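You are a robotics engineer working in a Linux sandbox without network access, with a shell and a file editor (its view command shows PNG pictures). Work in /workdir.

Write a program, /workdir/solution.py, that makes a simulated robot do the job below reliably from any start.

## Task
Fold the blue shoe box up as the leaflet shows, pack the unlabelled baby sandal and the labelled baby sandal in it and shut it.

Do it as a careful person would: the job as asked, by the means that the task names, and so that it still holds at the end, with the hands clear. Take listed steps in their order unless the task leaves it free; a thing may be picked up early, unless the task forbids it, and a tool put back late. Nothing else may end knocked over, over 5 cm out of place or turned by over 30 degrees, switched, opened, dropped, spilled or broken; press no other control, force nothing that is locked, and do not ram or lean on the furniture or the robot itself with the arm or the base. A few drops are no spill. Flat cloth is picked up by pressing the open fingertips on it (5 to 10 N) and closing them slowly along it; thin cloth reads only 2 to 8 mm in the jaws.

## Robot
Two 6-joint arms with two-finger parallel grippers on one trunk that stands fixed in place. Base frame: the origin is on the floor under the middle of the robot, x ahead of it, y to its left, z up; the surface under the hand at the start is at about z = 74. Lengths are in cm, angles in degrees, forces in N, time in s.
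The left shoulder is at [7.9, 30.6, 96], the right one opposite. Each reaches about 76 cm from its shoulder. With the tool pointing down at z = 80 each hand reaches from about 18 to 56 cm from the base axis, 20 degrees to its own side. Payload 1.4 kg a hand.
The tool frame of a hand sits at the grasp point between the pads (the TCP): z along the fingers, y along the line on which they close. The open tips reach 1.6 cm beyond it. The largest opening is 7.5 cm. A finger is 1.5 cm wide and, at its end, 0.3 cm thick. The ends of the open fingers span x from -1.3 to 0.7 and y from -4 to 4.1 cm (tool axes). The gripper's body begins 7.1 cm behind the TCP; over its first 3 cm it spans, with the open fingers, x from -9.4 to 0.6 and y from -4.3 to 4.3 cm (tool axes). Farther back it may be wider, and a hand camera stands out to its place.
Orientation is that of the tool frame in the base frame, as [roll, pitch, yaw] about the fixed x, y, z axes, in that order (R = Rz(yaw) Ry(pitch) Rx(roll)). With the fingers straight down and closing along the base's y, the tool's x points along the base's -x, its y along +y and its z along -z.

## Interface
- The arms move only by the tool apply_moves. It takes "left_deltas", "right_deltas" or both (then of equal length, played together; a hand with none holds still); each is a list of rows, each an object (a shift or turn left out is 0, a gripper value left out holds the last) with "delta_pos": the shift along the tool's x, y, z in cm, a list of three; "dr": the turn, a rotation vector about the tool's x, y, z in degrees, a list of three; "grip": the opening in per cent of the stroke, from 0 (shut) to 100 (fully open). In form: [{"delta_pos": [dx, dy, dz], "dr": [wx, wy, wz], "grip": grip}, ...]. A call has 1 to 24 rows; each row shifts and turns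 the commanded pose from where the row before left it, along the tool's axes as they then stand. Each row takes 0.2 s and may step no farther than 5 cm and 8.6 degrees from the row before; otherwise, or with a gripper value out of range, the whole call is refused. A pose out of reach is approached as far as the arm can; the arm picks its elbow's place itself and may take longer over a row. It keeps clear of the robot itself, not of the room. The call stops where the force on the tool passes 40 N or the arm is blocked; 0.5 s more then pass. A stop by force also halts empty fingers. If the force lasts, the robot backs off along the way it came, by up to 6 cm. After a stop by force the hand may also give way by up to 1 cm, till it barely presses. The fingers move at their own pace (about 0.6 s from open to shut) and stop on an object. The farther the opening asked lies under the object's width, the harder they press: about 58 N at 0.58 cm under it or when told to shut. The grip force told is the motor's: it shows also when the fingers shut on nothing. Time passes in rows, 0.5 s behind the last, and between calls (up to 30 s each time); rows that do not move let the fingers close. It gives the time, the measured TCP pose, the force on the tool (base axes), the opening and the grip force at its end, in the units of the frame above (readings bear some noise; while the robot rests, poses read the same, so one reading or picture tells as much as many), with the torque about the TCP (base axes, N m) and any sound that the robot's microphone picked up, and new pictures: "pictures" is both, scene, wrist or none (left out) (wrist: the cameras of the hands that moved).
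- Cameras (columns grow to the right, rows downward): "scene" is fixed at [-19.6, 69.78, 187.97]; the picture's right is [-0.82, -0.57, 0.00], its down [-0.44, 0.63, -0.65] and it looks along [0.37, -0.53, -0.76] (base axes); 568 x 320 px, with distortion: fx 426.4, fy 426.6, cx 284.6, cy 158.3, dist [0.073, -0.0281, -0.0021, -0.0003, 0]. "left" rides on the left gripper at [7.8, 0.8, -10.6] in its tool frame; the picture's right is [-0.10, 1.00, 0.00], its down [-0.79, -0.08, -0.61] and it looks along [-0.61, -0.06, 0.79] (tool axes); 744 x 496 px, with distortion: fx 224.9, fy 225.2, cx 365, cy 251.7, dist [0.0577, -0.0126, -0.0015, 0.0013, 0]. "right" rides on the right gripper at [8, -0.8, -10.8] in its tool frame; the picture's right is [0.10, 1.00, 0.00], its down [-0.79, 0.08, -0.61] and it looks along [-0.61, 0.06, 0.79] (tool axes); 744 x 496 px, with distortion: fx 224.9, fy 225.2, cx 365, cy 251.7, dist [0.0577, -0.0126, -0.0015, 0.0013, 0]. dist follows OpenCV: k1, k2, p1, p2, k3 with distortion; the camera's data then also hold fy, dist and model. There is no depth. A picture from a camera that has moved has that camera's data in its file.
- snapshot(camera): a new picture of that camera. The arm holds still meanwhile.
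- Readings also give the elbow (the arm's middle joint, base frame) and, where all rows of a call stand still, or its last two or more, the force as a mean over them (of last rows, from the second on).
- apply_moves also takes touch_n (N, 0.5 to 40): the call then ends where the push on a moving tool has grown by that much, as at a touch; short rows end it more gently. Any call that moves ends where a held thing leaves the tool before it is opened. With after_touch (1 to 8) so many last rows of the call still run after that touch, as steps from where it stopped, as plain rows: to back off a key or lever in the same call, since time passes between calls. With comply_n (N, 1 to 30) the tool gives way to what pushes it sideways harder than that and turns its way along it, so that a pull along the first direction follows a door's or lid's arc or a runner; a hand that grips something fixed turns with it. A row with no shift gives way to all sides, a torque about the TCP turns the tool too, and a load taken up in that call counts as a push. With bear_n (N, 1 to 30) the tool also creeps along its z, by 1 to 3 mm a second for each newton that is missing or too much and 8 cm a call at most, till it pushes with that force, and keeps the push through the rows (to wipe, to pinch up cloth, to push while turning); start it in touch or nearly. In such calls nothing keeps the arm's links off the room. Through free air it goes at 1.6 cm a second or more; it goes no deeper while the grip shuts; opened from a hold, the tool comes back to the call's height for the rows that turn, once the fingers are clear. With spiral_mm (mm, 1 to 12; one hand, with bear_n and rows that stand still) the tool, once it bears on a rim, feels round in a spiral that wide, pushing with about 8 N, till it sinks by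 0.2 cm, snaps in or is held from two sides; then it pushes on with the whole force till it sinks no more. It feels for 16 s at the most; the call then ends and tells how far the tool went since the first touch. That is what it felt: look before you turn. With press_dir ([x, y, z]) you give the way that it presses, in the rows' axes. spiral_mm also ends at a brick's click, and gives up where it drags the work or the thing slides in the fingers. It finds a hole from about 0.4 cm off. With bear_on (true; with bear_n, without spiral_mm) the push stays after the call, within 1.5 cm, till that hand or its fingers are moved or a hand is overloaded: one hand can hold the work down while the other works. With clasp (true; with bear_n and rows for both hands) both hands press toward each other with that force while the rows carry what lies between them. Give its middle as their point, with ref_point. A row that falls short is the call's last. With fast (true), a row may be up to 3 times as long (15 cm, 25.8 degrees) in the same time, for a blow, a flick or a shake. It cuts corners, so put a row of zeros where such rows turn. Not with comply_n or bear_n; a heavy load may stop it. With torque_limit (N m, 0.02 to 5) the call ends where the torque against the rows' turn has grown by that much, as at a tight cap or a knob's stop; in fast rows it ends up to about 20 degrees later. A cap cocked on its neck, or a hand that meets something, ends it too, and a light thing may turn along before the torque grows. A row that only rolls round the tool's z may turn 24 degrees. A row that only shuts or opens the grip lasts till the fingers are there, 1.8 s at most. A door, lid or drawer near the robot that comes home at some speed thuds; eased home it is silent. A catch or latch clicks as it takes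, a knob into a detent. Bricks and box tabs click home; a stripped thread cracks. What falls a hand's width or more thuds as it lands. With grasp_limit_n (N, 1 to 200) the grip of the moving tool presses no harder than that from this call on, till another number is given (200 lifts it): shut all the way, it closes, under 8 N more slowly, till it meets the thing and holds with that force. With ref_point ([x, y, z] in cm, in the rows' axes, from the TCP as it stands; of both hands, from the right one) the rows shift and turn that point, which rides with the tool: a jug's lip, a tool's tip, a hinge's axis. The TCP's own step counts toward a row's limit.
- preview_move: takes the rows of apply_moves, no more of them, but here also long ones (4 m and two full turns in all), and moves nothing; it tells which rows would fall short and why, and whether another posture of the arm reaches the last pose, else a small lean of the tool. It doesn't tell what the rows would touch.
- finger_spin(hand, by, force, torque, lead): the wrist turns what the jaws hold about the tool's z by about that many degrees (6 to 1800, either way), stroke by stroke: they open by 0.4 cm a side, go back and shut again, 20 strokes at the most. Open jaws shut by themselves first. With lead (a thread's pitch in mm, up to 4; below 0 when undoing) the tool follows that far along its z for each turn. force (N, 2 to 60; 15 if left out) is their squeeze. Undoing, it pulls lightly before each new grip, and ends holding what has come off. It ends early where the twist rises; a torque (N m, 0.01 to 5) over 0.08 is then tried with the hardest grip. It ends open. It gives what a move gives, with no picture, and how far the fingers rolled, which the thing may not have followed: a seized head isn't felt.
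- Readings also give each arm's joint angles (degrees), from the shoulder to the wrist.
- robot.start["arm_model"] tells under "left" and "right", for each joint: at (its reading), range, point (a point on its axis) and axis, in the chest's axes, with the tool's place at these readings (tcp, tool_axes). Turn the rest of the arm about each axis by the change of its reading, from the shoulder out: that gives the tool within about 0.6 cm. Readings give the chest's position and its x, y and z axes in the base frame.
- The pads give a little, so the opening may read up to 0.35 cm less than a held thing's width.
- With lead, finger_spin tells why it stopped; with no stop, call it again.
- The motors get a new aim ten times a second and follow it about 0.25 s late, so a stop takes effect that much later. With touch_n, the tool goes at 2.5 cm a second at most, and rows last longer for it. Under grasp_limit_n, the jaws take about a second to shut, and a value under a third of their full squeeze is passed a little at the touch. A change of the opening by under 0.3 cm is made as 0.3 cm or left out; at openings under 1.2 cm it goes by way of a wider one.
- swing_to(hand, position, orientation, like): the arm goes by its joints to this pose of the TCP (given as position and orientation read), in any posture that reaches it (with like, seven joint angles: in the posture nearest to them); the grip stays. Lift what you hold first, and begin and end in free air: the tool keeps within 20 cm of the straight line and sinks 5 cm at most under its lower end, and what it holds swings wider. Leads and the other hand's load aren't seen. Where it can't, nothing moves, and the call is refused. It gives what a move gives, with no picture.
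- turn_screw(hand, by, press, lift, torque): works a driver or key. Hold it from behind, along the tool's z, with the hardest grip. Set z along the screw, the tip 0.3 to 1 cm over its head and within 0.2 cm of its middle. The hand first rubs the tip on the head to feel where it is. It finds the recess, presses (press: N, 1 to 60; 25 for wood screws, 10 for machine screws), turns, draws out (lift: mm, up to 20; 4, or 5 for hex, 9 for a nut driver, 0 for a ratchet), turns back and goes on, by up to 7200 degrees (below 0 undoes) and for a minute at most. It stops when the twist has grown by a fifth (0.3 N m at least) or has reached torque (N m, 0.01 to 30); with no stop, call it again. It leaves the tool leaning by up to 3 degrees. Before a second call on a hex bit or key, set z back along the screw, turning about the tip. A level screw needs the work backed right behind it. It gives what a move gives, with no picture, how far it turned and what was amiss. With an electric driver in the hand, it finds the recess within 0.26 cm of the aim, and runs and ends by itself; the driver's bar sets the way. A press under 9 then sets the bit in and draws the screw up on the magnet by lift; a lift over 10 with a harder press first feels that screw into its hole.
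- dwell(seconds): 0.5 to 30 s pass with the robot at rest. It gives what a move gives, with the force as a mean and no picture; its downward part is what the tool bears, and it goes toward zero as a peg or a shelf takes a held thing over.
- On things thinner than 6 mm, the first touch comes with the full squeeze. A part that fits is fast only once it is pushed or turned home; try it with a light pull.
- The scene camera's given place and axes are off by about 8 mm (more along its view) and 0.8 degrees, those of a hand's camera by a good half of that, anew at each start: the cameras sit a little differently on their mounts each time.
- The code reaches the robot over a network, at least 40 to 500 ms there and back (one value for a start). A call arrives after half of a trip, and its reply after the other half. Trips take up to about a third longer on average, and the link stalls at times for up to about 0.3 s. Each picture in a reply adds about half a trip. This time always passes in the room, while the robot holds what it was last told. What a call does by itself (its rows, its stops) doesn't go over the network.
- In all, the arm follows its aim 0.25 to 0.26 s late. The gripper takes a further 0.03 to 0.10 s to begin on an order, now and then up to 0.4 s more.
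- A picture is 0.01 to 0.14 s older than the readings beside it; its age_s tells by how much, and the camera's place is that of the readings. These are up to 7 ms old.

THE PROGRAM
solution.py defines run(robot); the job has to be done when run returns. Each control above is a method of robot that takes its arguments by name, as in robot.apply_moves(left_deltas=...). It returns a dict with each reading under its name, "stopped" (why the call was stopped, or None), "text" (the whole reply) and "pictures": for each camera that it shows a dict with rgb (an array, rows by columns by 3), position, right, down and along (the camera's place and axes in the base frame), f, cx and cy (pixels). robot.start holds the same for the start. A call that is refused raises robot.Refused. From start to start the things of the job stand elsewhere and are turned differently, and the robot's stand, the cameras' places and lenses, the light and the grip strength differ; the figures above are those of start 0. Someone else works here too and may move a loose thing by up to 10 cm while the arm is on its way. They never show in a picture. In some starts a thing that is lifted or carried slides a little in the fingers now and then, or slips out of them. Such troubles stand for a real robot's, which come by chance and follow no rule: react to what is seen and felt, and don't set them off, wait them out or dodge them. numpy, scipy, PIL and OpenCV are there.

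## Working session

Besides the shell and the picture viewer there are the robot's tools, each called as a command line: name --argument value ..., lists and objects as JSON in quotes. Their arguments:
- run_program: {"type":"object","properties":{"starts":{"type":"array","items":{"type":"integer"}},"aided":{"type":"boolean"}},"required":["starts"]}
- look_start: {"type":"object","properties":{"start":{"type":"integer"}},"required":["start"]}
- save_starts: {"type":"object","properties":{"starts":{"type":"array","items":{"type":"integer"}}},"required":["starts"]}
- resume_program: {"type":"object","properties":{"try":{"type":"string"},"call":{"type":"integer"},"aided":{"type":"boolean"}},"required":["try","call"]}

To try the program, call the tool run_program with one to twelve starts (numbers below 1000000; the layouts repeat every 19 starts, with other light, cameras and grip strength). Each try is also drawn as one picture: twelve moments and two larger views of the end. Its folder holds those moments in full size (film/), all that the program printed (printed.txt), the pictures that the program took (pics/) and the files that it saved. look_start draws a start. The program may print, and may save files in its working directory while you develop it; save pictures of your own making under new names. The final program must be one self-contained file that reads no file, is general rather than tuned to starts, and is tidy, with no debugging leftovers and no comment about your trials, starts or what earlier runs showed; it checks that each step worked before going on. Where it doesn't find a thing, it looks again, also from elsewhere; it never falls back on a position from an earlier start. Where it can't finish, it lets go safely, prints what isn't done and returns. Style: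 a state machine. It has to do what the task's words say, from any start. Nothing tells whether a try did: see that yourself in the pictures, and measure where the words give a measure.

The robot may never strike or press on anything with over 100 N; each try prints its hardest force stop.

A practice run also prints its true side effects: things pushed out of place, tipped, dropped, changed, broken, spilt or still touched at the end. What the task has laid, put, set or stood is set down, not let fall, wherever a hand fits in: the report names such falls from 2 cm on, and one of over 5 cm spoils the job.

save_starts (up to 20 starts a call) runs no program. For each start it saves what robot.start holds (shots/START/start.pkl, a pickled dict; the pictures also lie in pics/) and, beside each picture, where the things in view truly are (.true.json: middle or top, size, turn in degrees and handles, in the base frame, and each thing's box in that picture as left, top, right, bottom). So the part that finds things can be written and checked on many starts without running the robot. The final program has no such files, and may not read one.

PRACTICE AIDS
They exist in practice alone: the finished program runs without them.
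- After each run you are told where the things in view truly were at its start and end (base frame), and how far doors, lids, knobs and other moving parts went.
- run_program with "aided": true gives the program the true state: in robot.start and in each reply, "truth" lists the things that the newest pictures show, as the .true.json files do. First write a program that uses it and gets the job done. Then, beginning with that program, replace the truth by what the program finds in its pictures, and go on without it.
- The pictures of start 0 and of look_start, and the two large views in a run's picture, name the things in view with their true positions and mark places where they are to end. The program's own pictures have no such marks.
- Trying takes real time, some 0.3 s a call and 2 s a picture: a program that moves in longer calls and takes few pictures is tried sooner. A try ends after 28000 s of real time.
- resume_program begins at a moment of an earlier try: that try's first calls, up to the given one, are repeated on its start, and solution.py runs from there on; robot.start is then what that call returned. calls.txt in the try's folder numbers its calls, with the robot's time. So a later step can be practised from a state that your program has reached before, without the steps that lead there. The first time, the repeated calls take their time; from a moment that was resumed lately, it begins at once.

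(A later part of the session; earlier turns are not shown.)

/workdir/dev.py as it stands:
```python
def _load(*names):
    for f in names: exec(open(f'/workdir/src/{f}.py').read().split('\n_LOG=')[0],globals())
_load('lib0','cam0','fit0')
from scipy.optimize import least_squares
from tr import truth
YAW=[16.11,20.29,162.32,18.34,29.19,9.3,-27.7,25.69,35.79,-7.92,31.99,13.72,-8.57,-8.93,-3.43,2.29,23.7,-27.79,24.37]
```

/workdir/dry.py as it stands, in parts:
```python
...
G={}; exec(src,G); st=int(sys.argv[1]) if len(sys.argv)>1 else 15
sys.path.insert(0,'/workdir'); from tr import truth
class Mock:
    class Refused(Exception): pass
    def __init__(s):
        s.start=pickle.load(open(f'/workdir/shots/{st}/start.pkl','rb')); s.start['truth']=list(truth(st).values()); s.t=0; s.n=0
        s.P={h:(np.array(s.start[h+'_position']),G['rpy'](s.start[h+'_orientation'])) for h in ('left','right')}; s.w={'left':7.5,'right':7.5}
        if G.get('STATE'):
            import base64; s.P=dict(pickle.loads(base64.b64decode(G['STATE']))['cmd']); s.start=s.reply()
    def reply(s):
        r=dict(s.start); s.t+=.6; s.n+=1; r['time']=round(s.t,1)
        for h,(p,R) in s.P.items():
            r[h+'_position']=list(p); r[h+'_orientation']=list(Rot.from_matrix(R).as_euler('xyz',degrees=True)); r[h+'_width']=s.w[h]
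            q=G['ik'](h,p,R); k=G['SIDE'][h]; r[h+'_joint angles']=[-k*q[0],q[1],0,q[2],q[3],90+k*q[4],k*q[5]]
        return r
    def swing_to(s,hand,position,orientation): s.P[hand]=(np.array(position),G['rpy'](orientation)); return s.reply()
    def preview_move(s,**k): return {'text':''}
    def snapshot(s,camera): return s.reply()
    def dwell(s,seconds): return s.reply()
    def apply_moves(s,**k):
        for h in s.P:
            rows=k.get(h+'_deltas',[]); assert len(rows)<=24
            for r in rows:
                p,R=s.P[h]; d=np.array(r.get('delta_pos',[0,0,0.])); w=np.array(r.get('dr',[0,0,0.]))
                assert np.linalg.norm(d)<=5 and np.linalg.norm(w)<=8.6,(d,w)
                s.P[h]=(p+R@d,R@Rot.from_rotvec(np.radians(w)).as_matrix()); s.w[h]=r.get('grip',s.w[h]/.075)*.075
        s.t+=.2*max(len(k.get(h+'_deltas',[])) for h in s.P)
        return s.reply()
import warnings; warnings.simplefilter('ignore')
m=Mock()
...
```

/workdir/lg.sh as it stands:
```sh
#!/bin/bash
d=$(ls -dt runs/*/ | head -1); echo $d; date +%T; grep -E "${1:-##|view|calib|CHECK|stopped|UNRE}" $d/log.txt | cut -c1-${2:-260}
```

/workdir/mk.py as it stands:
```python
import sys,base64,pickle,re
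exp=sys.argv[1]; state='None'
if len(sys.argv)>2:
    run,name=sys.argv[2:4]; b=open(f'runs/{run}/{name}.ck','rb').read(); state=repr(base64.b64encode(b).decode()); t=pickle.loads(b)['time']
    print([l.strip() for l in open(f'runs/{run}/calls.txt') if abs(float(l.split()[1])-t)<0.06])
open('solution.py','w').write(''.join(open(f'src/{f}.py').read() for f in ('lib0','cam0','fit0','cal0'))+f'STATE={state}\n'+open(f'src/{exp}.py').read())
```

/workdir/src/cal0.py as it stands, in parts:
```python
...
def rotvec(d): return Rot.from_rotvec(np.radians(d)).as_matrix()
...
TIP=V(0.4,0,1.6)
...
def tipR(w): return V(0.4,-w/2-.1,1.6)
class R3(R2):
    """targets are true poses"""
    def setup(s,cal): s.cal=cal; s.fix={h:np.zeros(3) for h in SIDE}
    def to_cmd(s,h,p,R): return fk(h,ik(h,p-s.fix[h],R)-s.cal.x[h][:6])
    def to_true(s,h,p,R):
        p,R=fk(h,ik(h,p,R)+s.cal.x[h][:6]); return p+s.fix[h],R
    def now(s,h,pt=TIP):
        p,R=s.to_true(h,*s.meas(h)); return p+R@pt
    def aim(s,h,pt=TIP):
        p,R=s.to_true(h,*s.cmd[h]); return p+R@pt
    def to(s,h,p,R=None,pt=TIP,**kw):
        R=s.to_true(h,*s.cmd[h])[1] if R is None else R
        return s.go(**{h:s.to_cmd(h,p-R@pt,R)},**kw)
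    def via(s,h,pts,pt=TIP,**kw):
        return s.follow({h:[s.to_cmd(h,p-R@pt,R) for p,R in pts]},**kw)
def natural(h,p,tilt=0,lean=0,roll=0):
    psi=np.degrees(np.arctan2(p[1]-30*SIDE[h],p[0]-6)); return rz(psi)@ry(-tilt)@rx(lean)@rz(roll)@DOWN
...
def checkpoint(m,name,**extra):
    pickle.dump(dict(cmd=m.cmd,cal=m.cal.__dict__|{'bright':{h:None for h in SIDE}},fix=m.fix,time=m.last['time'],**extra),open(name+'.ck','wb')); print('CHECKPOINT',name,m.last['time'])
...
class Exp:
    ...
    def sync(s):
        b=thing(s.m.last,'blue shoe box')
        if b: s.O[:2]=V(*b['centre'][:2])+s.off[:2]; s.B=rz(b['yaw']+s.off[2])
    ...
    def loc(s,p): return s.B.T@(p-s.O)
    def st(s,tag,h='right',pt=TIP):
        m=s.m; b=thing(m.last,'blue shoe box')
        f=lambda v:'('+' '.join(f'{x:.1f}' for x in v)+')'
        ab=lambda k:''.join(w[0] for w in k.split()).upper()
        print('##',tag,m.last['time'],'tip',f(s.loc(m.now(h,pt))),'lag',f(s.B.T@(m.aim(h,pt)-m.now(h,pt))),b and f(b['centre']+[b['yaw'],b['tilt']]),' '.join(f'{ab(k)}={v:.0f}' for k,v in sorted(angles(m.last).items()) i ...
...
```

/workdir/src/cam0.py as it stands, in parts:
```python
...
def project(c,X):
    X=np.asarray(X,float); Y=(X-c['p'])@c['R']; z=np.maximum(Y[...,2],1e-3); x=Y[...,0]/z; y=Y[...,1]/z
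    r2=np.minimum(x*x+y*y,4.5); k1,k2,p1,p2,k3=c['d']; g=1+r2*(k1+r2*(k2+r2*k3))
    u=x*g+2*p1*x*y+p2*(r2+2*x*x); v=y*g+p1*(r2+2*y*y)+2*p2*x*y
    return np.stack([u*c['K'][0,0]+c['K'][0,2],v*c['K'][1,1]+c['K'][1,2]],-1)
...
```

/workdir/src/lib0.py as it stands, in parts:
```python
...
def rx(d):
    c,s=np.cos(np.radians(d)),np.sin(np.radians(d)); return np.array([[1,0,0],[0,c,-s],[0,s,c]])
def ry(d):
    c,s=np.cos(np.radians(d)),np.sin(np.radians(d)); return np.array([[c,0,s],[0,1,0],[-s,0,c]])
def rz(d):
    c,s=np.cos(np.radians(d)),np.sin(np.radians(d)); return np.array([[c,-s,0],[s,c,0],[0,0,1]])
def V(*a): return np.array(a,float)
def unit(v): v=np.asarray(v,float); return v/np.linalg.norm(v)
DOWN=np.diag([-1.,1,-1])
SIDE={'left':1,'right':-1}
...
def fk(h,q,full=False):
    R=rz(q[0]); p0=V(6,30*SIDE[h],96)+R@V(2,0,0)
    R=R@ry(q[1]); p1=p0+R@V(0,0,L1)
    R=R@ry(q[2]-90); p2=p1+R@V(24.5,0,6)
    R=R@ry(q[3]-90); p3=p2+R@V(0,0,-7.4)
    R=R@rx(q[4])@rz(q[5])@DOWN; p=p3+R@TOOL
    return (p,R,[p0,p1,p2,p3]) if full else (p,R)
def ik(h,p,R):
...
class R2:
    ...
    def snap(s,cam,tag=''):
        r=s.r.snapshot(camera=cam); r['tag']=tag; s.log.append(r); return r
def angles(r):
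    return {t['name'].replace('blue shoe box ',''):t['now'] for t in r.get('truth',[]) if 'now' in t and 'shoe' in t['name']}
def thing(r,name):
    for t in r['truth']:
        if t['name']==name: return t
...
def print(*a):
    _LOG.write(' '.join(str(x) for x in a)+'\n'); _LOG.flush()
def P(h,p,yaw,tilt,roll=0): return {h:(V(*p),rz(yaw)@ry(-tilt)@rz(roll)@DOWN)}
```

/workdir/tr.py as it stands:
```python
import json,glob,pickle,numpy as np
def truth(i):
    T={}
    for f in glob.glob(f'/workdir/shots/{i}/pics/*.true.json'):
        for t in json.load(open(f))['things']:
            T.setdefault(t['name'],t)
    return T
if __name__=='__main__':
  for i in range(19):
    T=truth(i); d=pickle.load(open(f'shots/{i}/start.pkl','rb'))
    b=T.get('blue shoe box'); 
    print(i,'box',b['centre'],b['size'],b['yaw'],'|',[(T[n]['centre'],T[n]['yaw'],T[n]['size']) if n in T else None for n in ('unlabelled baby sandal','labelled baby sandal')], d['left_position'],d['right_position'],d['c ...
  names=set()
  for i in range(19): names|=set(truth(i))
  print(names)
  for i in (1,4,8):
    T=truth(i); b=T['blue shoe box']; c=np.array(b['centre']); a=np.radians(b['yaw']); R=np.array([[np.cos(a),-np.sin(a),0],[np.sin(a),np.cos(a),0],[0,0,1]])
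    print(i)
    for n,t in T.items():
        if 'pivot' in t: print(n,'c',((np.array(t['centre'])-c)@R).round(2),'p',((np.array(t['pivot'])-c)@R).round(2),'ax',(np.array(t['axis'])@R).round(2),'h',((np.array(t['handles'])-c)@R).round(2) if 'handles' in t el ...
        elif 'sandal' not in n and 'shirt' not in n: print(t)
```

View /workdir/v/a.png

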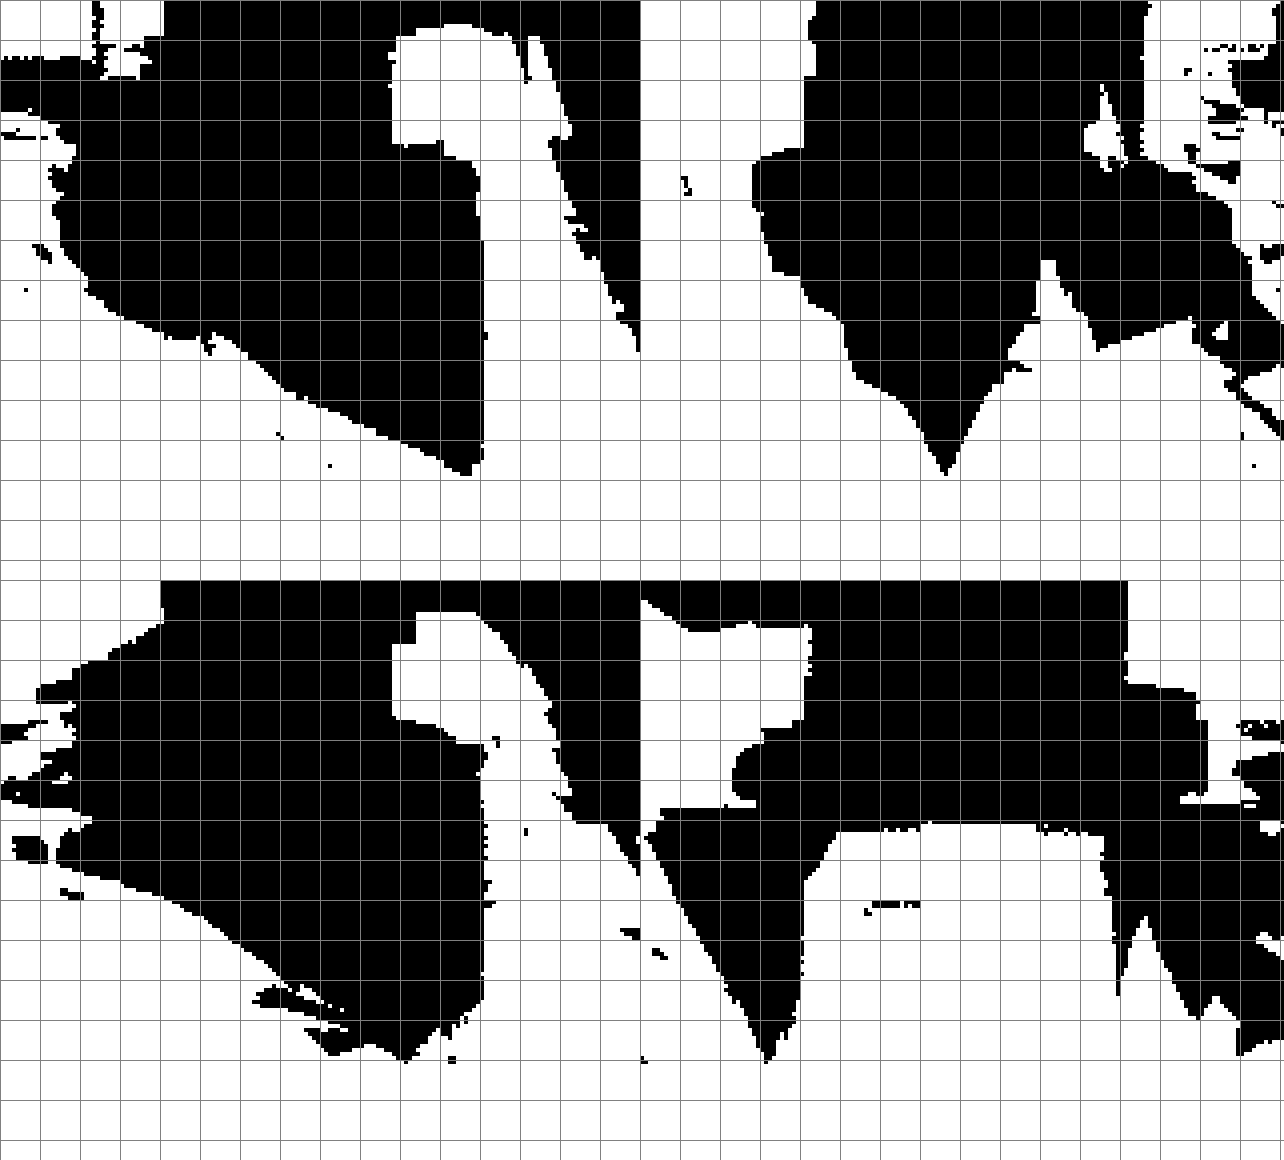

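```bash
cd /workdir; cat > src/geo0.py <<'EOF'
from scipy.spatial import ConvexHull
def boxpts(x,y,z): return np.array([[a,b,c] for a in x for b in y for c in z],float)
def cyl(a,b,r,n=10):
    a,b=V(*a),V(*b); d=unit(b-a); u=unit(np.cross(d,[.3,.5,.8])); v=np.cross(d,u)
    return np.array([e+r*(np.cos(t)*u+np.sin(t)*v) for e in (a,b) for t in np.arange(n)*2*np.pi/n])
def finger_parts(w):
    out=[]
    for s in (1,-1):
        lower=[(.6,0,1.6),(-.7,0,1.6),(.6,.3,1.6),(-.7,.3,1.6),(.6,0,-3.2),(.6,2,-3.2),(-4.8,0,-3.2),(-4.8,2,-3.2)]
        upper=[(.6,0,-3.2),(.6,2,-3.2),(-4.8,0,-3.2),(-4.8,2,-3.2),(.6,0,-6.3),(.6,3.1,-6.3),(-9.6,0,-6.3),(-9.6,3.1,-6.3),(-9.6,0,-5.7),(-9.6,3.1,-5.7)]
        out+=[(np.array(P)+V(0,w/2,0))*V(1,s,1) for P in (lower,upper)]
    return out
def hand_parts(h,w):
    k=SIDE[h]
    return finger_parts(w)+[boxpts((-9.6,.6),(-4.5,4.5),(-8,-6.3)),cyl((-4.4,0,-8),(-4.4,0,-19.5),3),boxpts((-9.2,-7),(-2.5,2.5),(-10,-8)),
        boxpts((-2,9),(.8*k-.4,.8*k+.4),(-12.2,-11.4)),boxpts((7,11.5),(.8*k-2.3,.8*k+2.3),(-14,-9.5))]
def arm_parts(h,p,R,w):
    q=ik(h,p,R); P=fk(h,q,True)[2]; A=rz(q[0])@ry(q[1]+q[2]+q[3]-180)
    return [X@R.T+p for X in hand_parts(h,w)]+[cyl(P[3]+A@V(3,0,0),P[3]+A@V(8.5,0,0),2.9),cyl(P[2]-A@V(0,4,0),P[2]+A@V(0,4,0),3.2),cyl(P[2],P[3]+A@V(5,0,0),2.5),cyl(P[1],P[2],3)]
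def draw_parts(im,c,parts,col=(0,255,255),sc=1):
    for X in parts:
        H=ConvexHull(X)
        for i,(s,nb) in enumerate(zip(H.simplices,H.neighbors)):
            for k in range(3):
                if H.equations[i,:3]@H.equations[nb[k],:3]<.999:
                    a,b=X[s[(k+1)%3]],X[s[(k+2)%3]]; P=a+np.linspace(0,1,8)[:,None]*(b-a)
                    if ((P-c['p'])@c['R'][:,2]).min()>1: cv2.polylines(im,[np.round((project(c,P)+.5)*sc-.5).astype(np.int32)],False,col,1,cv2.LINE_AA)
EOF
cat >> dev.py <<'EOF'
exec(open('/workdir/src/geo0.py').read())
EOF
cat > t4.py <<'EOF'
from dev import *
S=pickle.load(open('runs/017_start15/shots.pkl','rb'))
ims=[]
for k in (0,4,7,8,11,15):
    rgb,c,(p,R),g=S[k]; im=cv2.resize((255*(rgb[...,::-1]/255.)**.55).astype(np.uint8),None,fx=1.5,fy=1.5,interpolation=cv2.INTER_CUBIC)
    draw_parts(im,c,arm_parts('left',p,R,g*.075),sc=1.5); ims.append(cv2.rotate(im,cv2.ROTATE_180)[:500,:500])
cv2.imwrite('v/a.png',np.vstack([np.hstack(ims[:3]),np.hstack(ims[3:])]))
EOF
python3 t4.py
```

```text
(no output)
```

View /workdir/v/a.png

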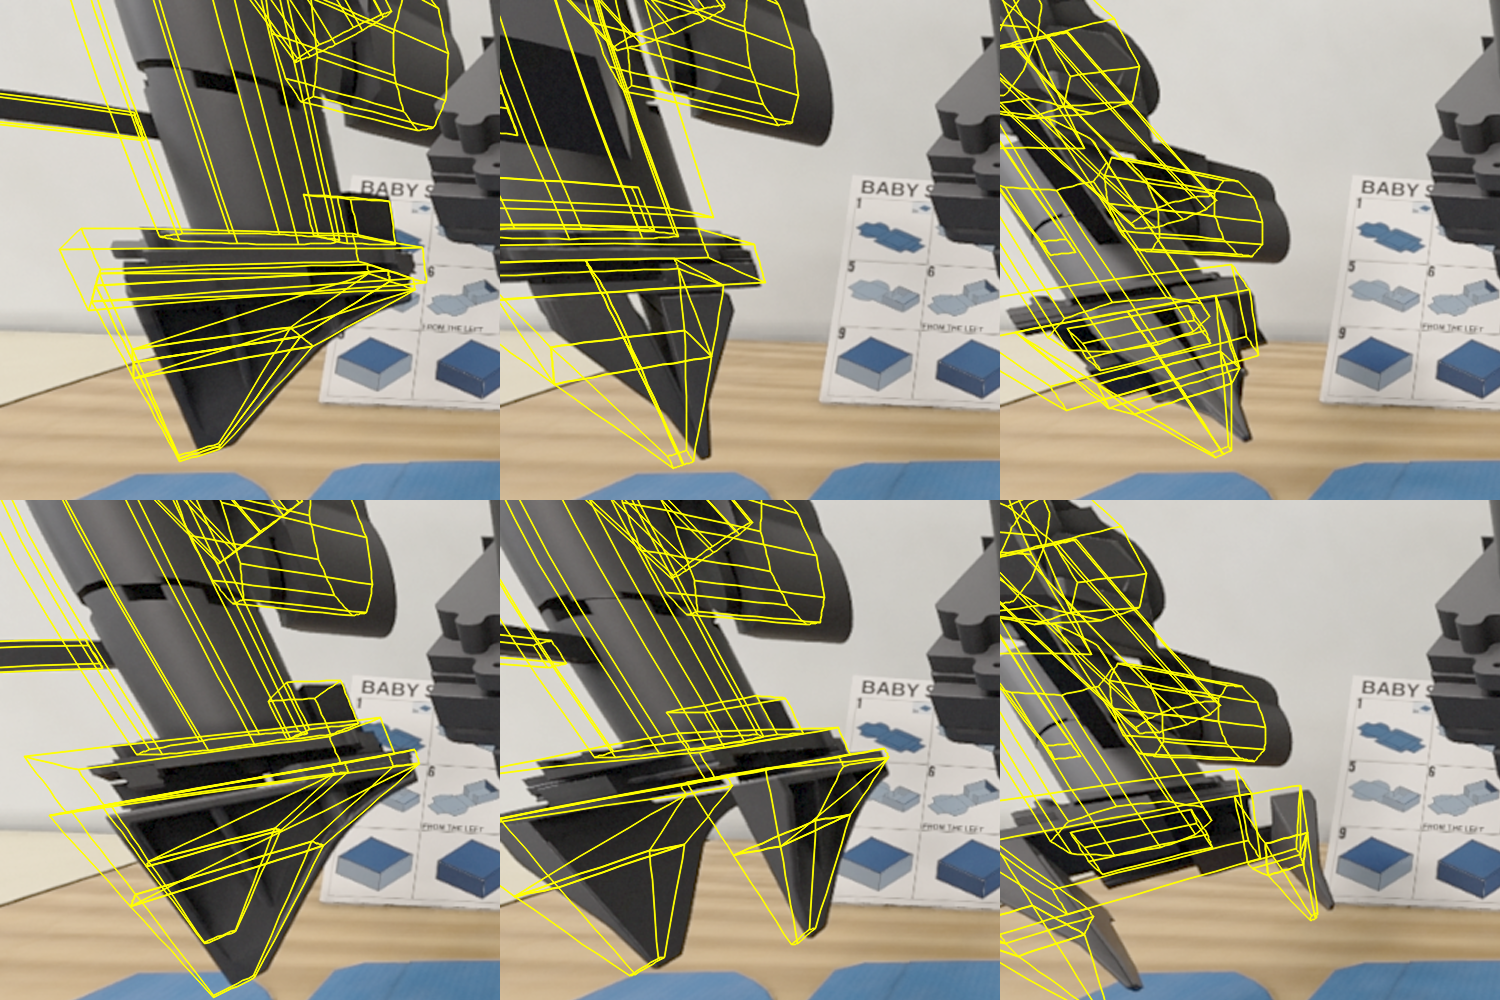

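```bash
cd /workdir; sed -i 's/(.6,2,-3.2)/(.6,1.7,-3.2)/g; s/(-4.8,2,-3.2)/(-4.8,1.7,-3.2)/g; s/,3.1,-/,2.5,-/g' src/geo0.py; cat >> src/geo0.py <<'EOF'
from scipy.spatial import cKDTree
def skin(X,step=.7):
    H=ConvexHull(X); out=[]
    for s in H.simplices:
        a,b,c=X[s]; n=int(max(np.linalg.norm(b-a),np.linalg.norm(c-a),np.linalg.norm(c-b))/step)+1
        out+=[a+(b-a)*i/n+(c-a)*j/n for i in range(n+1) for j in range(n+1-i)]
    out=np.array(out); return out[np.unique(np.round(out/step*1.5),axis=0,return_index=True)[1]]
_SK={}
PART=['f1lo','f1up','f2lo','f2up','plate','cyl','bump','stalk','cam','phi','q5','link','fore']
def arm_skin(h,p,R,w):
    key=(h,round(w,1))
    if key not in _SK:
        S=[skin(X) for X in hand_parts(h,w)]; _SK[key]=(np.vstack(S),np.concatenate([[i]*len(s) for i,s in enumerate(S)]))
    if 'arm' not in _SK: _SK['arm']=[skin(X,1) for X in (cyl((3,0,-7.4),(9.2,0,-7.4),3),cyl((0,-4,0),(0,4,0),3.2),cyl((0,0,0),(5,0,-7.4),2.5),cyl((0,0,0),(-24.5,0,-6),3))]
    q=ik(h,p,R); P=fk(h,q,True)[2]; A=rz(q[0])@ry(q[1]+q[2]+q[3]-180); F=rz(q[0])@ry(q[1]+q[2]-90)
    S=[X@(A if i<3 else F).T+P[2] for i,X in enumerate(_SK['arm'])]
    return np.vstack([_SK[key][0]@R.T+p]+S),np.concatenate([_SK[key][1]]+[[9+i]*len(s) for i,s in enumerate(S)])
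def gap(a,b):
    d,j=cKDTree(a[0]).query(b[0],distance_upper_bound=9); i=d.argmin()
    return (round(d[i],1),PART[a[1][j[i]]],PART[b[1][i]]) if d[i]<9 else (9,'','')
EOF
cat > t4.py <<'EOF'
from dev import *
import re,collections
H=pickle.load(open('runs/017_start15/hands.pkl','rb')); out=collections.defaultdict(list)
for L,g,P,t in H:
    m=re.search(r'\(row (\d+): the arm would meet the other arm; short by ([\d.]+)',t)
    if not m or int(m[1])<2: continue
    k=int(m[1])-1; sh=min(float(m[2]),1); p=P[k][0]+(P[k-1][0]-P[k][0])*sh
    d=gap(arm_skin('left',*L,g*.075),arm_skin('right',p,P[k][1],g*.075)); out[tuple(sorted(d[1:]))].append(float(d[0]))
for k in sorted(out): print(k,sorted(out[k]))
EOF
python3 t4.py
```

```text
('bump', 'cam') [0.1]
('bump', 'f1up') [0.1, 0.1]
('bump', 'f2lo') [0.1]
('bump', 'f2up') [0.0, 0.0, 0.1, 0.1]
('bump', 'phi') [0.7]
('bump', 'plate') [0.0, 0.1]
('bump', 'stalk') [0.1]
('cam', 'cam') [0.0, 0.0, 0.1, 0.1, 0.1, 0.1]
('cam', 'cyl') [0.0, 0.0, 0.1, 0.1, 0.1, 0.1, 0.1, 0.1]
('cam', 'f2lo') [0.0]
('cam', 'link') [0.1, 0.1]
('cam', 'plate') [0.0, 0.0, 0.1, 0.1, 0.1, 0.2]
('cam', 'stalk') [0.1]
('cyl', 'f1lo') [0.0]
('cyl', 'f1up') [0.0, 0.1]
('cyl', 'f2up') [0.3]
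('cyl', 'phi') [0.5, 0.6, 0.8, 1.1]
('cyl', 'plate') [0.0, 0.2]
('f1lo', 'plate') [0.0]
('f1up', 'f2lo') [0.0]
('f1up', 'f2up') [0.1]
('f1up', 'plate') [0.0, 0.0, 0.0, 0.0, 0.1, 0.1, 0.2, 0.4]
('f2lo', 'plate') [0.0, 0.1, 0.3]
('f2up', 'f2up') [0.1, 0.2]
('f2up', 'phi') [0.2]
('f2up', 'plate') [0.1, 0.1, 0.1, 0.1, 0.5]
('phi', 'phi') [0.2, 0.3, 0.4, 0.4, 0.4, 0.5, 0.5, 0.6, 0.6, 0.6, 0.7, 0.7]
('phi', 'plate') [0.2, 0.2, 0.2, 0.3, 0.3, 0.6]
('phi', 'q5') [0.6, 0.8, 0.9]
('plate', 'plate') [0.0, 0.0, 0.1, 0.1, 0.1, 0.1, 0.1, 0.3]
```

```bash
cd /workdir; python3 - <<'EOF'
s=open('src/cal0.py').read()
s=s.replace("""    def to_cmd(s,h,p,R): return fk(h,ik(h,p-s.fix[h],R)-s.cal.x[h][:6])
""","""    def to_cmd(s,h,p,R,F=None,pt=TIP):
        q=ik(h,p-s.fix[h],R)
        if F is not None: q=q+np.degrees(jac(h,q,pt).T@F/STIFF)
        return fk(h,q-s.cal.x[h][:6])
""")
s=s.replace("def to(s,h,p,R=None,pt=TIP,**kw):","def to(s,h,p,R=None,pt=TIP,F=None,**kw):").replace("s.to_cmd(h,p-R@pt,R)},**kw)","s.to_cmd(h,p-R@pt,R,F,pt)},**kw)")
s=s.replace("[s.to_cmd(h,p-R@pt,R) for p,R in pts]","[s.to_cmd(h,a[0]-a[1]@pt,a[1],a[2] if len(a)>2 else None,pt) for a in pts]")
s=s.replace("class R3(R2):","""STIFF=V(80,80,80,10,10,10)
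def jac(h,q,pt):
    f=lambda q:(lambda p,R:p+R@pt)(*fk(h,q)); a=f(q)
    return np.column_stack([(f(q+1e-3*v)-a)/100/np.radians(1e-3) for v in np.eye(6)])
class R3(R2):""")
open('src/cal0.py','w').write(s)
s=open('dry.py').read()
s=s.replace("s.w[h]=r.get('grip',s.w[h]/.075)*.075\n","s.w[h]=r.get('grip',s.w[h]/.075)*.075\n        g=D.gap(*[D.arm_skin(h,*G['true_of'](h,*s.P[h]),s.w[h]) for h in s.P])\n        if g[0]<1.5: print('CLOSE call',s.n,round(s.t+.6,1),g)\n")
s=s.replace("class Mock:","os.chdir('/tmp'); import dev as D; os.chdir('/tmp/dry'); G['true_of']=lambda h,p,R:(p,R)\nclass Mock:")
open('dry.py','w').write(s)
EOF
cat > src/e5.py <<'EOF'
def main(robot,m,e):
    W=e.W; st=e.st; Z=V(0,0,1)
    p=W(-2,2,3); Rl=natural('left',p,25,0,0); m.to('left',p,Rl,joint=True,grip=100); m.to('left',W(-2,2,0),Rl,hold=1); m.to('left',W(-2,2,0.1),Rl,F=V(0,0,-16),hold=2); st('press','left'); e.sync()
    checkpoint(m,'hold',off=e.off)
    def carry(name,key,H,n,L,R,pt,g,push,spin,angs=((8,16,24),(32,40,48,56))):
        H=W(*H); n=e.B@V(*n); ax=np.cross(n,Z); d=lambda a: rotvec(ax*a)@n
        m.to('right',H+n*(L+1.5)+4*Z,R,pt=pt,joint=True,grip=g)
        m.to('right',H+n*(L+1.5),R,pt=pt,F=-2*Z,hold=1,step=1.5)
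        m.to('right',H+n*L,R,pt=pt,F=-1.5*Z-n*push,hold=1,step=.8); st(name+' in',pt=pt)
        for A in angs:
            m.via('right',[(H+d(a)*L,rotvec(ax*a*spin)@R,-d(a)*push+.5*d(a+90)) for a in A],pt=pt); st(f'  {A[-1]}',pt=pt)
        a=angles(m.last).get(key,0); m.snap('right')
        if a<30: m.to('right',m.now('right')+3*Z,R); return False
        for a in (70,90,70,50,30,10):
            m.to('right',H+d(a)*(L-1.2)+d(a-90)*.3,R,pt=pt,hold=2,step=.8); st(f'  to {a}',pt=pt)
        return True
    for o,push,spin in ((8,6,0),(8,9,0),(10,6,.6),(2,8,0),(15,8,0)):
        if carry(f'front o{o} f{push} s{spin}','right side',(8.62,-4,0),(1,0,0),6.7,e.B@ry(-o)@DOWN,V(.5,0,1.6),0,push,spin): break
        e.sync()
    m.to('right',m.now('right')+V(0,0,5))
    for o,push,spin in ((5,4,0),(-5,4,0),(5,7,0)):
        if carry(f'ear o{o} f{push} s{spin}','left front ear',(-10.5,-8.76,0),(0,-1,0),6,e.B@rx(16-o)@DOWN,V(0,.3,1.6),0,push,spin): break
        e.sync()
EOF
python3 mk.py e5 008_start15 survey; python3 dry.py 15
```

```text
['12 38.5 s apply_moves']
CLOSE call 6 14.2 (np.float64(1.1), 'phi', 'cam')
CLOSE call 7 16.6 (np.float64(0.8), 'phi', 'cam')
CLOSE call 8 17.8 (np.float64(0.4), 'phi', 'cam')
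CLOSE call 10 19.8 (np.float64(0.6), 'phi', 'cam')
CLOSE call 13 23.8 (np.float64(0.7), 'phi', 'cam')
CLOSE call 14 26.8 (np.float64(0.5), 'phi', 'cam')
CLOSE call 15 28.0 (np.float64(0.3), 'phi', 'cam')
CLOSE call 17 30.0 (np.float64(0.6), 'phi', 'cam')
CLOSE call 20 34.4 (np.float64(0.9), 'phi', 'cam')
CLOSE call 21 36.8 (np.float64(0.6), 'phi', 'cam')
CLOSE call 22 38.0 (np.float64(1.0), 'f2up', 'cam')
CLOSE call 24 40.0 (np.float64(1.0), 'phi', 'cam')
Traceback (most recent call last):
  File "/workdir/dry.py", line 37, in <module>
    try: G['run'](m); print('dry ok',m.n,'calls',round(m.t),'s')
         ~~~~~~~~^^^
  File "<string>", line 291, in run
  File "<string>", line 311, in main
  File "<string>", line 300, in carry
  File "<string>", line 249, in to
  File "<string>", line 64, in go
  File "<string>", line 70, in follow
RuntimeError: reach

4.]  
##   56 38.8 tip (7.1 -5.2 1.6) lag (-0.0 -0.0 0.0) (36.0 -11.9 74.1 2.0 0.0)  
 right t 40.8 cmd [ 43.04 -16.93  80.29] err [0. 0. 0.] [ 0. -0. -0.] F [0.6, 0.3, -0.8] w 0.0 q [ 18.  37.  96.  38.  -1. -15.]  
UNREACHABLE  right -10.459504647309881 [ 15.86  80.65  15.3   82.98   0.85 -13.05]
```

```bash
cd /workdir; sed -i 's/W(-2,2,/W(-3.5,3,/g; s/(8.62,-4,0)/(8.62,-6,0)/; s/(2,8,0),//; s/p,25,0,0/p,30,0,0/' src/e5.py; python3 mk.py e5 008_start15 survey; python3 dry.py 15
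```

```text
['12 38.5 s apply_moves']
dry ok 54 calls 79 s
```

resume_program --try "008_start15" --call 12 --aided true

```text
start 15: the program ran to its end; ended at 112 s after 44 calls; force stops 0; side effects: bx box is still touched; picture: runs/018_start15/film.png
truly, at the start (base frame, cm): blue shoe box middle [36.0, -11.9, 74.1], turned 2.0 degrees; unlabelled baby sandal middle [31.0, 37.4, 76.6], turned -78.0 degrees; blue shoe box inside top [36.0, -11.7, 74.2], turned 2.0 degrees; labelled baby sandal middle [30.4, -47.1, 76.6], turned 114.0 degrees; folded child t-shirt middle [35.1, 60.8, 79.1], turned -90.0 degrees; blue shoe box lid flap middle [34.5, 23.9, 74.1], turned to 0.0 degrees (shut 90.0, open 0.0); folded child t-shirt middle [35.3, 61.5, 77.1], turned -89.0 degrees; folded child t-shirt middle [34.1, 60.9, 75.0], turned -91.0 degrees; tape dispenser middle [-7.0, -73.0, 99.6], turned -160.0 degrees; blue shoe box lid middle [35.0, 12.5, 74.1], turned to -0.0 degrees (shut 90.0, open 0.0); blue shoe box left lid wing middle [24.1, 12.4, 74.1], turned to -0.0 degrees (shut 90.0, open 0.0); blue shoe box inner wall middle [36.8, -31.4, 74.1], turned to -0.0 degrees (shut 90.0, open 0.0); blue shoe box left front ear middle [24.5, -24.1, 74.1], turned to -0.0 degrees (shut 90.0, open 0.0); blue shoe box wall top middle [36.6, -27.9, 74.1], turned to -0.0 degrees (shut 90.0, open 0.0); blue shoe box right lid wing middle [45.8, 13.3, 74.1], turned to 0.0 degrees (shut 90.0, open 0.0); blue shoe box front wall middle [36.5, -24.3, 74.1], turned to -0.0 degrees (shut 90.0, open 0.0)
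truly, at the end (base frame, cm): blue shoe box middle [35.3, -12.0, 74.1], turned 0.0 degrees; unlabelled baby sandal middle [31.0, 37.4, 76.6], turned -78.0 degrees; blue shoe box inside top [35.3, -11.9, 74.2], turned 0.0 degrees; labelled baby sandal middle [30.4, -47.1, 76.6], turned 114.0 degrees; blue shoe box left side middle [23.4, -12.0, 74.1], turned to 0.1 degrees (shut 90.0, open 0.0); blue shoe box back wall middle [35.4, 0.4, 74.1], turned to 0.1 degrees (shut 90.0, open 0.0); blue shoe box left front ear middle [23.3, -23.7, 74.2], turned to 0.9 degrees (shut 90.0, open 0.0); blue shoe box left back ear middle [23.5, -0.2, 74.1], turned to 0.1 degrees (shut 90.0, open 0.0); blue shoe box right side middle [47.2, -12.1, 74.9], turned to 12.9 degrees (shut 90.0, open 0.0); blue shoe box front wall middle [35.2, -24.5, 74.1], turned to 0.0 degrees (shut 90.0, open 0.0); blue shoe box wall top middle [35.2, -28.1, 74.1], turned to -0.0 degrees (shut 90.0, open 0.0); blue shoe box right back ear middle [47.3, -0.4, 74.9], turned to 0.0 degrees (shut 90.0, open 0.0); blue shoe box inner wall middle [35.2, -31.6, 74.1], turned to -0.0 degrees (shut 90.0, open 0.0); blue shoe box right front ear middle [47.1, -23.8, 74.9], turned to -0.0 degrees (shut 90.0, open 0.0); blue shoe box lid middle [35.5, 12.3, 74.1], turned to -0.0 degrees (shut 90.0, open 0.0); blue shoe box left lid wing middle [24.6, 12.8, 74.1], turned to 0.0 degrees (shut 90.0, open 0.0)
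truly, parts that move: blue shoe box lid flap turns from 90 (shut) to 0 (open) degrees: 0 at the start, 0 to 0 on the way, 0 at the end; blue shoe box lid turns from 90 (shut) to 0 (open) degrees: -0 at the start, -0 to -0 on the way, -0 at the end; blue shoe box left lid wing turns from 90 (shut) to 0 (open) degrees: -0 at the start, -0 to -0 on the way, 0 at the end; blue shoe box inner wall turns from 90 (shut) to 0 (open) degrees: -0 at the start, -0 to -0 on the way, -0 at the end; blue shoe box left front ear turns from 90 (shut) to 0 (open) degrees: -0 at the start, -0 to 1 on the way, 0.9 at the end; blue shoe box wall top turns from 90 (shut) to 0 (open) degrees: -0 at the start, -0 to -0 on the way, -0 at the end; blue shoe box right lid wing turns from 90 (shut) to 0 (open) degrees: 0 at the start, 0 to 0 on the way, 0 at the end; blue shoe box front wall turns from 90 (shut) to 0 (open) degrees: -0 at the start, -0 to 0.2 on the way, 0 at the end
```

```bash
cd /workdir; ./lg.sh '##|stopped|UNRE|CHECK' 220 
```

```text
runs/018_start15/
21:58:49
## press 47.1 tip (-4.0 3.2 0.1) lag (-3.7 6.8 -5.6) (36.0 -11.9 74.1 2.0 0.0)  
CHECKPOINT hold 47.1
## front o8 f6 s0 in 55.1 tip (15.5 -6.2 -0.1) lag (-5.7 -0.2 -0.9) (36.0 -11.9 74.1 2.0 0.0)  
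##   24 56.5 tip (15.3 -6.2 1.7) lag (-5.7 -0.2 0.0) (36.0 -11.9 74.1 2.0 0.0) RS=15 
##   56 58.0 tip (8.6 -6.7 3.7) lag (-0.2 0.2 0.3) (35.9 -11.9 74.1 2.0 0.0)  
## front o8 f9 s0 in 66.2 tip (15.3 -6.1 -0.1) lag (-8.0 -0.6 -0.8) (35.8 -11.9 74.1 2.0 0.0)  
##   24 67.5 tip (14.7 -6.3 1.6) lag (-7.7 -0.3 -0.1) (35.5 -12.0 74.1 1.0 0.0) RS=15 
##   56 69.1 tip (13.1 -6.6 4.1) lag (-6.4 -0.1 -0.8) (35.3 -12.0 74.1 0.0 0.0) RS=40 
##   to 70 71.9 tip (10.8 -6.1 4.9) lag (-0.0 0.1 0.2) (35.3 -12.0 74.1 0.0 0.0) RS=16 
##   to 90 73.7 tip (8.8 -6.3 5.3) lag (0.1 0.3 0.2) (35.3 -12.0 74.1 0.0 0.0) RS=16 
##   to 70 75.5 tip (10.8 -6.1 5.1) lag (0.0 0.1 -0.1) (35.3 -12.0 74.1 0.0 0.0) RS=16 
##   to 50 77.2 tip (12.4 -6.1 4.1) lag (-0.1 0.1 -0.1) (35.3 -12.0 74.1 0.0 0.0) RS=16 
##   to 30 79.0 tip (13.4 -6.0 2.6) lag (0.1 0.0 -0.1) (35.3 -12.0 74.1 0.0 0.0) RS=16 
##   to 10 80.8 tip (13.9 -6.0 1.1) lag (0.2 -0.0 -0.4) (35.3 -12.0 74.1 0.0 0.0) RS=10 
## ear o5 f4 s0 in 88.3 tip (-10.7 -14.0 0.1) lag (0.0 0.7 0.1) (35.3 -12.0 74.1 0.0 0.0) RS=13 
##   24 89.6 tip (-10.8 -13.0 2.5) lag (0.2 0.2 0.2) (35.3 -12.0 74.1 0.0 0.0) RS=13 
##   56 91.2 tip (-10.6 -11.3 4.9) lag (0.1 -0.0 -0.0) (35.3 -12.0 74.1 0.0 0.0) RS=13 
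## ear o-5 f4 s0 in 97.4 tip (-10.9 -13.5 1.7) lag (0.1 0.1 -1.3) (35.3 -12.0 74.1 0.0 0.0) RS=13 
##   24 98.8 tip (-10.8 -13.0 4.0) lag (0.0 0.0 -1.2) (35.3 -12.0 74.1 0.0 0.0) RS=13 
##   56 100.4 tip (-10.6 -11.5 6.2) lag (-0.0 -0.1 -1.3) (35.3 -12.0 74.1 0.0 0.0) RS=13 
## ear o5 f7 s0 in 107.1 tip (-10.7 -12.2 1.9) lag (0.0 -0.0 -1.4) (35.3 -12.0 74.1 0.0 0.0) RS=13 
##   24 108.5 tip (-10.7 -11.8 4.0) lag (0.1 -0.1 -1.2) (35.3 -12.0 74.1 0.0 0.0) RS=13 
##   56 110.1 tip (-10.6 -10.8 6.0) lag (0.2 -0.1 -1.2) (35.3 -12.0 74.1 0.0 0.0) RS=13 
```

```bash
cd /workdir; cat > src/e5.py <<'EOF'
def main(robot,m,e):
    W=e.W; st=e.st; Z=V(0,0,1)
    def trial(name,key,H,n,L,R,pt,g,push,down,top=20):
        H=W(*H); n=e.B@V(*n); ax=np.cross(n,Z); d=lambda a: rotvec(ax*a)@n
        m.to('right',H+n*(L+1.1)+3*Z,R,pt=pt,joint=True,grip=g)
        m.to('right',H+n*(L+1.1),R,pt=pt,F=-down*Z,hold=1,step=1.5)
        m.to('right',H+n*L,R,pt=pt,F=-(down-.5)*Z-n*push,hold=1,step=1.2); a=e.loc(m.now('right',pt)); o=[]
        m.via('right',[(H+d(a)*L,R,-n*push) for a in (top/3,top*2/3,top)],pt=pt); o.append(angles(m.last).get(key)); b=e.loc(m.now('right',pt))
        for t in (1,3):
            if o[-1]>5: m.last=robot.dwell(seconds=t); o.append(angles(m.last).get(key))
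        print('##',name,push,down,'in',a.round(1),'up',b.round(1),o,thing(m.last,'blue shoe box')['centre'])
        if o[-1]>5: m.to('right',H+d(3)*L,R,pt=pt,F=-n*2,step=1.5)
        m.to('right',H+n*(L+1.1)+1.5*Z,R,pt=pt); e.sync()
    far=('right side',(8.62,-6,0),(1,0,0),6.7)
    for push,down in ((5,2),(8,2),(5,5)):
        for t in (4,10,18): trial(f'pad{t}',*far,e.B@ry(t)@rz(-90)@DOWN,V(0,3.75,1.6),100,push,down)
        for o in (8,16): trial(f'outer{o}',*far,e.B@ry(16-o)@rz(-90)@DOWN,V(0,-.3,1.6),0,push,down)
        for o in (4,10,18): trial(f'front{o}',*far,e.B@ry(-o)@DOWN,V(.5,0,1.6),0,push,down)
EOF
python3 mk.py e5 018_start15 hold; python3 dry.py 15
```

```text
['15 47.1 s apply_moves']
Traceback (most recent call last):
  File "/workdir/dry.py", line 37, in <module>
    try: G['run'](m); print('dry ok',m.n,'calls',round(m.t),'s')
         ~~~~~~~~^^^
  File "<string>", line 291, in run
  File "<string>", line 309, in main
  File "<string>", line 303, in trial
TypeError: '>' not supported between instances of 'NoneType' and 'int'

 w 7.5 q [ 10.  54.  78.  53.   1. -97.]  
 right t 7.4 cmd [ 42.73 -17.95  75.1 ] err [0. 0. 0.] [0. 0. 0.] F [0.6, 0.3, -0.8] w 7.5 q [ 11.  53.  84.  58.   2. -96.]  
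 right t 8.6 cmd [ 42.85 -17.78  77.83] err [0. 0. 0.] [ 0. -0.  0.] F [0.6, 0.3, -0.8] w 7.5 q [ 11.  49.  84.  61.   3. -96.]  
```

```bash
cd /workdir; sed -i 's/.get(key))/.get(key,0))/g' src/e5.py; python3 mk.py e5 018_start15 hold; python3 dry.py 15 | cut -c1-150 | tail -12
```

```text
['15 47.1 s apply_moves']
  File "<string>", line 309, in main
  File "<string>", line 298, in trial
  File "<string>", line 249, in to
  File "<string>", line 64, in go
  File "<string>", line 70, in follow
RuntimeError: reach

 -96.]  
## pad10 5 2 in [10.4 -6.3 -1.1] up [10.5 -6.1  1.7] [0] [36.0, -11.9, 74.1]
 right t 15.8 cmd [ 48.78 -17.41  77.84] err [0. 0. 0.] [-0.  0.  0.] F [0.6, 0.3, -0.8] w 7.5 q [ 10.  58.  65.  67.   3. -97.]  
UNREACHABLE  right -0.7411973602673356 [  9.37  69.58  40.42  88.74   3.59 -96.22]
```

```bash
cd /workdir; python3 - <<'EOF'
s=open('src/e5.py').read()
s=s.replace("    far=(","    t0=trial\n    def trial(*a):\n        try: t0(*a)\n        except RuntimeError: print('## skip',a[0])\n    far=(").replace('(4,10,18): trial(f\'pad','(3,8,14): trial(f\'pad')
open('src/e5.py','w').write(s)
EOF
python3 mk.py e5 018_start15 hold; python3 dry.py 15 | cut -c1-150 | tail -12; grep -c skip /tmp/dry/log.txt
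```

```text
['15 47.1 s apply_moves']
dry ok 121 calls 175 s
0
```

resume_program --try "018_start15" --call 15 --aided true

```text
start 15: the program ran to its end; ended at 382 s after 180 calls; force stops 0; side effects: bx box is still touched; picture: runs/019_start15/film.png
truly, at the start (base frame, cm): blue shoe box middle [36.0, -11.9, 74.1], turned 2.0 degrees; unlabelled baby sandal middle [31.0, 37.4, 76.6], turned -78.0 degrees; blue shoe box inside top [36.0, -11.7, 74.2], turned 2.0 degrees; labelled baby sandal middle [30.4, -47.1, 76.6], turned 114.0 degrees; folded child t-shirt middle [35.1, 60.8, 79.1], turned -90.0 degrees; blue shoe box lid flap middle [34.5, 23.9, 74.1], turned to 0.0 degrees (shut 90.0, open 0.0); folded child t-shirt middle [35.3, 61.5, 77.1], turned -89.0 degrees; folded child t-shirt middle [34.1, 60.9, 75.0], turned -91.0 degrees; tape dispenser middle [-7.0, -73.0, 99.6], turned -160.0 degrees; blue shoe box lid middle [35.0, 12.5, 74.1], turned to -0.0 degrees (shut 90.0, open 0.0); blue shoe box left lid wing middle [24.1, 12.4, 74.1], turned to -0.0 degrees (shut 90.0, open 0.0); blue shoe box inner wall middle [36.8, -31.4, 74.1], turned to -0.0 degrees (shut 90.0, open 0.0); blue shoe box left front ear middle [24.5, -24.1, 74.1], turned to -0.0 degrees (shut 90.0, open 0.0); blue shoe box wall top middle [36.6, -27.9, 74.1], turned to -0.0 degrees (shut 90.0, open 0.0); blue shoe box right lid wing middle [45.8, 13.3, 74.1], turned to 0.0 degrees (shut 90.0, open 0.0); blue shoe box front wall middle [36.5, -24.3, 74.1], turned to -0.0 degrees (shut 90.0, open 0.0)
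truly, at the end (base frame, cm): blue shoe box middle [34.7, -12.3, 74.1], turned -4.0 degrees; unlabelled baby sandal middle [31.0, 37.4, 76.6], turned -78.0 degrees; blue shoe box inside top [34.7, -12.1, 74.2], turned -4.0 degrees; labelled baby sandal middle [30.4, -47.1, 76.6], turned 114.0 degrees; blue shoe box right side middle [44.1, -13.0, 77.4], turned to 76.6 degrees (shut 90.0, open 0.0); blue shoe box right front ear middle [43.2, -24.7, 77.3], turned to 0.0 degrees (shut 90.0, open 0.0); blue shoe box left side middle [22.8, -11.4, 74.1], turned to 0.1 degrees (shut 90.0, open 0.0); blue shoe box back wall middle [35.6, 0.1, 74.1], turned to 0.1 degrees (shut 90.0, open 0.0); blue shoe box left back ear middle [23.7, 0.3, 74.1], turned to 0.1 degrees (shut 90.0, open 0.0); blue shoe box right back ear middle [44.9, -1.3, 77.3], turned to -0.0 degrees (shut 90.0, open 0.0); blue shoe box front wall middle [33.8, -24.7, 74.1], turned to -0.0 degrees (shut 90.0, open 0.0); blue shoe box left front ear middle [21.9, -23.1, 74.1], turned to -0.0 degrees (shut 90.0, open 0.0); blue shoe box wall top middle [33.5, -28.3, 74.1], turned to -0.0 degrees (shut 90.0, open 0.0); blue shoe box inner wall middle [33.2, -31.8, 74.1], turned to -0.0 degrees (shut 90.0, open 0.0); blue shoe box lid middle [36.5, 12.0, 74.1], turned to -0.0 degrees (shut 90.0, open 0.0); leaflet middle [70.5, -8.8, 87.3], turned -92.0 degrees
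truly, parts that move: blue shoe box lid flap turns from 90 (shut) to 0 (open) degrees: 0 at the start, 0 to 0 on the way, 0 at the end; blue shoe box lid turns from 90 (shut) to 0 (open) degrees: -0 at the start, -0.1 to -0 on the way, -0 at the end; blue shoe box left lid wing turns from 90 (shut) to 0 (open) degrees: -0 at the start, -0 to -0 on the way, 0 at the end; blue shoe box inner wall turns from 90 (shut) to 0 (open) degrees: -0 at the start, -0 to -0 on the way, -0 at the end; blue shoe box left front ear turns from 90 (shut) to 0 (open) degrees: -0 at the start, -0 to -0 on the way, -0 at the end; blue shoe box wall top turns from 90 (shut) to 0 (open) degrees: -0 at the start, -0 to -0 on the way, -0 at the end; blue shoe box right lid wing turns from 90 (shut) to 0 (open) degrees: 0 at the start, 0 to 0 on the way, 0 at the end; blue shoe box front wall turns from 90 (shut) to 0 (open) degrees: -0 at the start, -0 to 0.1 on the way, -0 at the end
```

```bash
cd /workdir; ./lg.sh '##|stopped|UNRE|CHECK|reach' 220 
```

```text
runs/019_start15/
22:11:16
## pad3 5 2 in [15.2 -6.2 -0.2] up [10.6 -6.4  0.8] [0.0] [36.0, -11.9, 74.1]
## pad8 5 2 in [15.2 -5.9 -0.1] up [10.4 -6.4  1.1] [1.1] [36.0, -11.9, 74.1]
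## pad14 5 2 in [15.2 -5.9  0.1] up [15.  -5.9  1.6] [13.4, 13.4, 13.4] [35.9, -11.9, 74.1]
## outer8 5 2 in [15.2 -5.8  0.1] up [15.  -5.9  1.6] [13.4, 13.4, 13.4] [35.9, -11.9, 74.1]
## outer16 5 2 in [15.2 -6.2 -0.1] up [11.  -6.4  1.6] [0.0] [35.9, -11.9, 74.1]
## front4 5 2 in [15.5 -6.  -0. ] up [11.6 -6.7  1.5] [0.0] [35.9, -11.9, 74.1]
## front10 5 2 in [15.5 -6.  -0.1] up [15.3 -6.   1.8] [16.1, 16.1, 16.2] [35.9, -11.9, 74.1]
## front18 5 2 in [15.7 -6.2 -0.1] up [15.2 -6.2  1.8] [21.7, 21.8, 21.8] [35.8, -11.9, 74.1]
## pad3 8 2 in [14.9 -6.1 -0.2] up [14.2 -6.1  2. ] [28.1, 28.1, 28.1] [35.7, -12.0, 74.1]
## pad8 8 2 in [14.7 -6.   0. ] up [13.9 -6.   2.1] [32.9, 32.9, 33.0] [35.6, -12.0, 74.1]
## pad14 8 2 in [14.4 -6.1  0.1] up [13.4 -6.1  2.2] [36.6, 37.5, 39.9] [35.6, -12.0, 74.1]
## outer8 8 2 in [14.7 -6.   0.3] up [13.4 -6.   2.5] [43.0, 43.1, 43.2] [35.6, -12.1, 74.1]
## outer16 8 2 in [14.8 -6.2  0.4] up [13.3 -6.2  2.4] [48.0, 48.7, 48.7] [35.5, -12.1, 74.1]
## front4 8 2 in [14.4 -6.2  0.9] up [12.4 -6.2  2.7] [59.1, 64.0, 67.1] [35.5, -12.1, 74.1]
## front10 8 2 in [14.1 -6.1  0.9] up [ 9.7 -6.6  1.8] [85.5, 85.6, 85.9] [35.5, -12.1, 74.1]
## front18 8 2 in [11.1 -6.4 -0.2] up [ 9.2 -6.7  0.5] [97.8, 98.0, 98.0] [35.5, -12.1, 74.1]
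## pad3 5 5 in [16.4 -6.3  0.2] up [15.3 -6.6  1.9] [106.1, 106.1, 106.1] [35.1, -12.2, 74.1]
## pad8 5 5 in [16.2 -6.  -0. ] up [15.1 -6.3  1.8] [110.1, 112.8, 117.3] [34.8, -12.3, 74.1]
## pad14 5 5 in [15.7 -6.2 -0. ] up [13.3 -6.4  1.9] [127.2, 128.1, 129.1] [34.6, -12.3, 74.1]
## outer8 5 5 in [14.9 -6.2  0. ] up [10.6 -6.5  2. ] [76.6, 76.6, 76.6] [34.6, -12.3, 74.1]
## outer16 5 5 in [14.7 -6.5 -0.2] up [10.6 -6.3  1.4] [82.2, 82.2, 82.2] [34.7, -12.3, 74.1]
## front4 5 5 in [14.7 -6.3 -0.1] up [10.5 -6.7  1.8] [76.6, 76.6, 76.6] [34.7, -12.3, 74.1]
## front10 5 5 in [14.6 -6.3 -0.1] up [10.6 -6.6  1.4] [79.9, 80.0, 80.0] [34.7, -12.3, 74.1]
## front18 5 5 in [14.4 -6.5 -0.3] up [10.7 -6.8  1. ] [87.3, 87.3, 87.4] [34.7, -12.3, 74.1]
```

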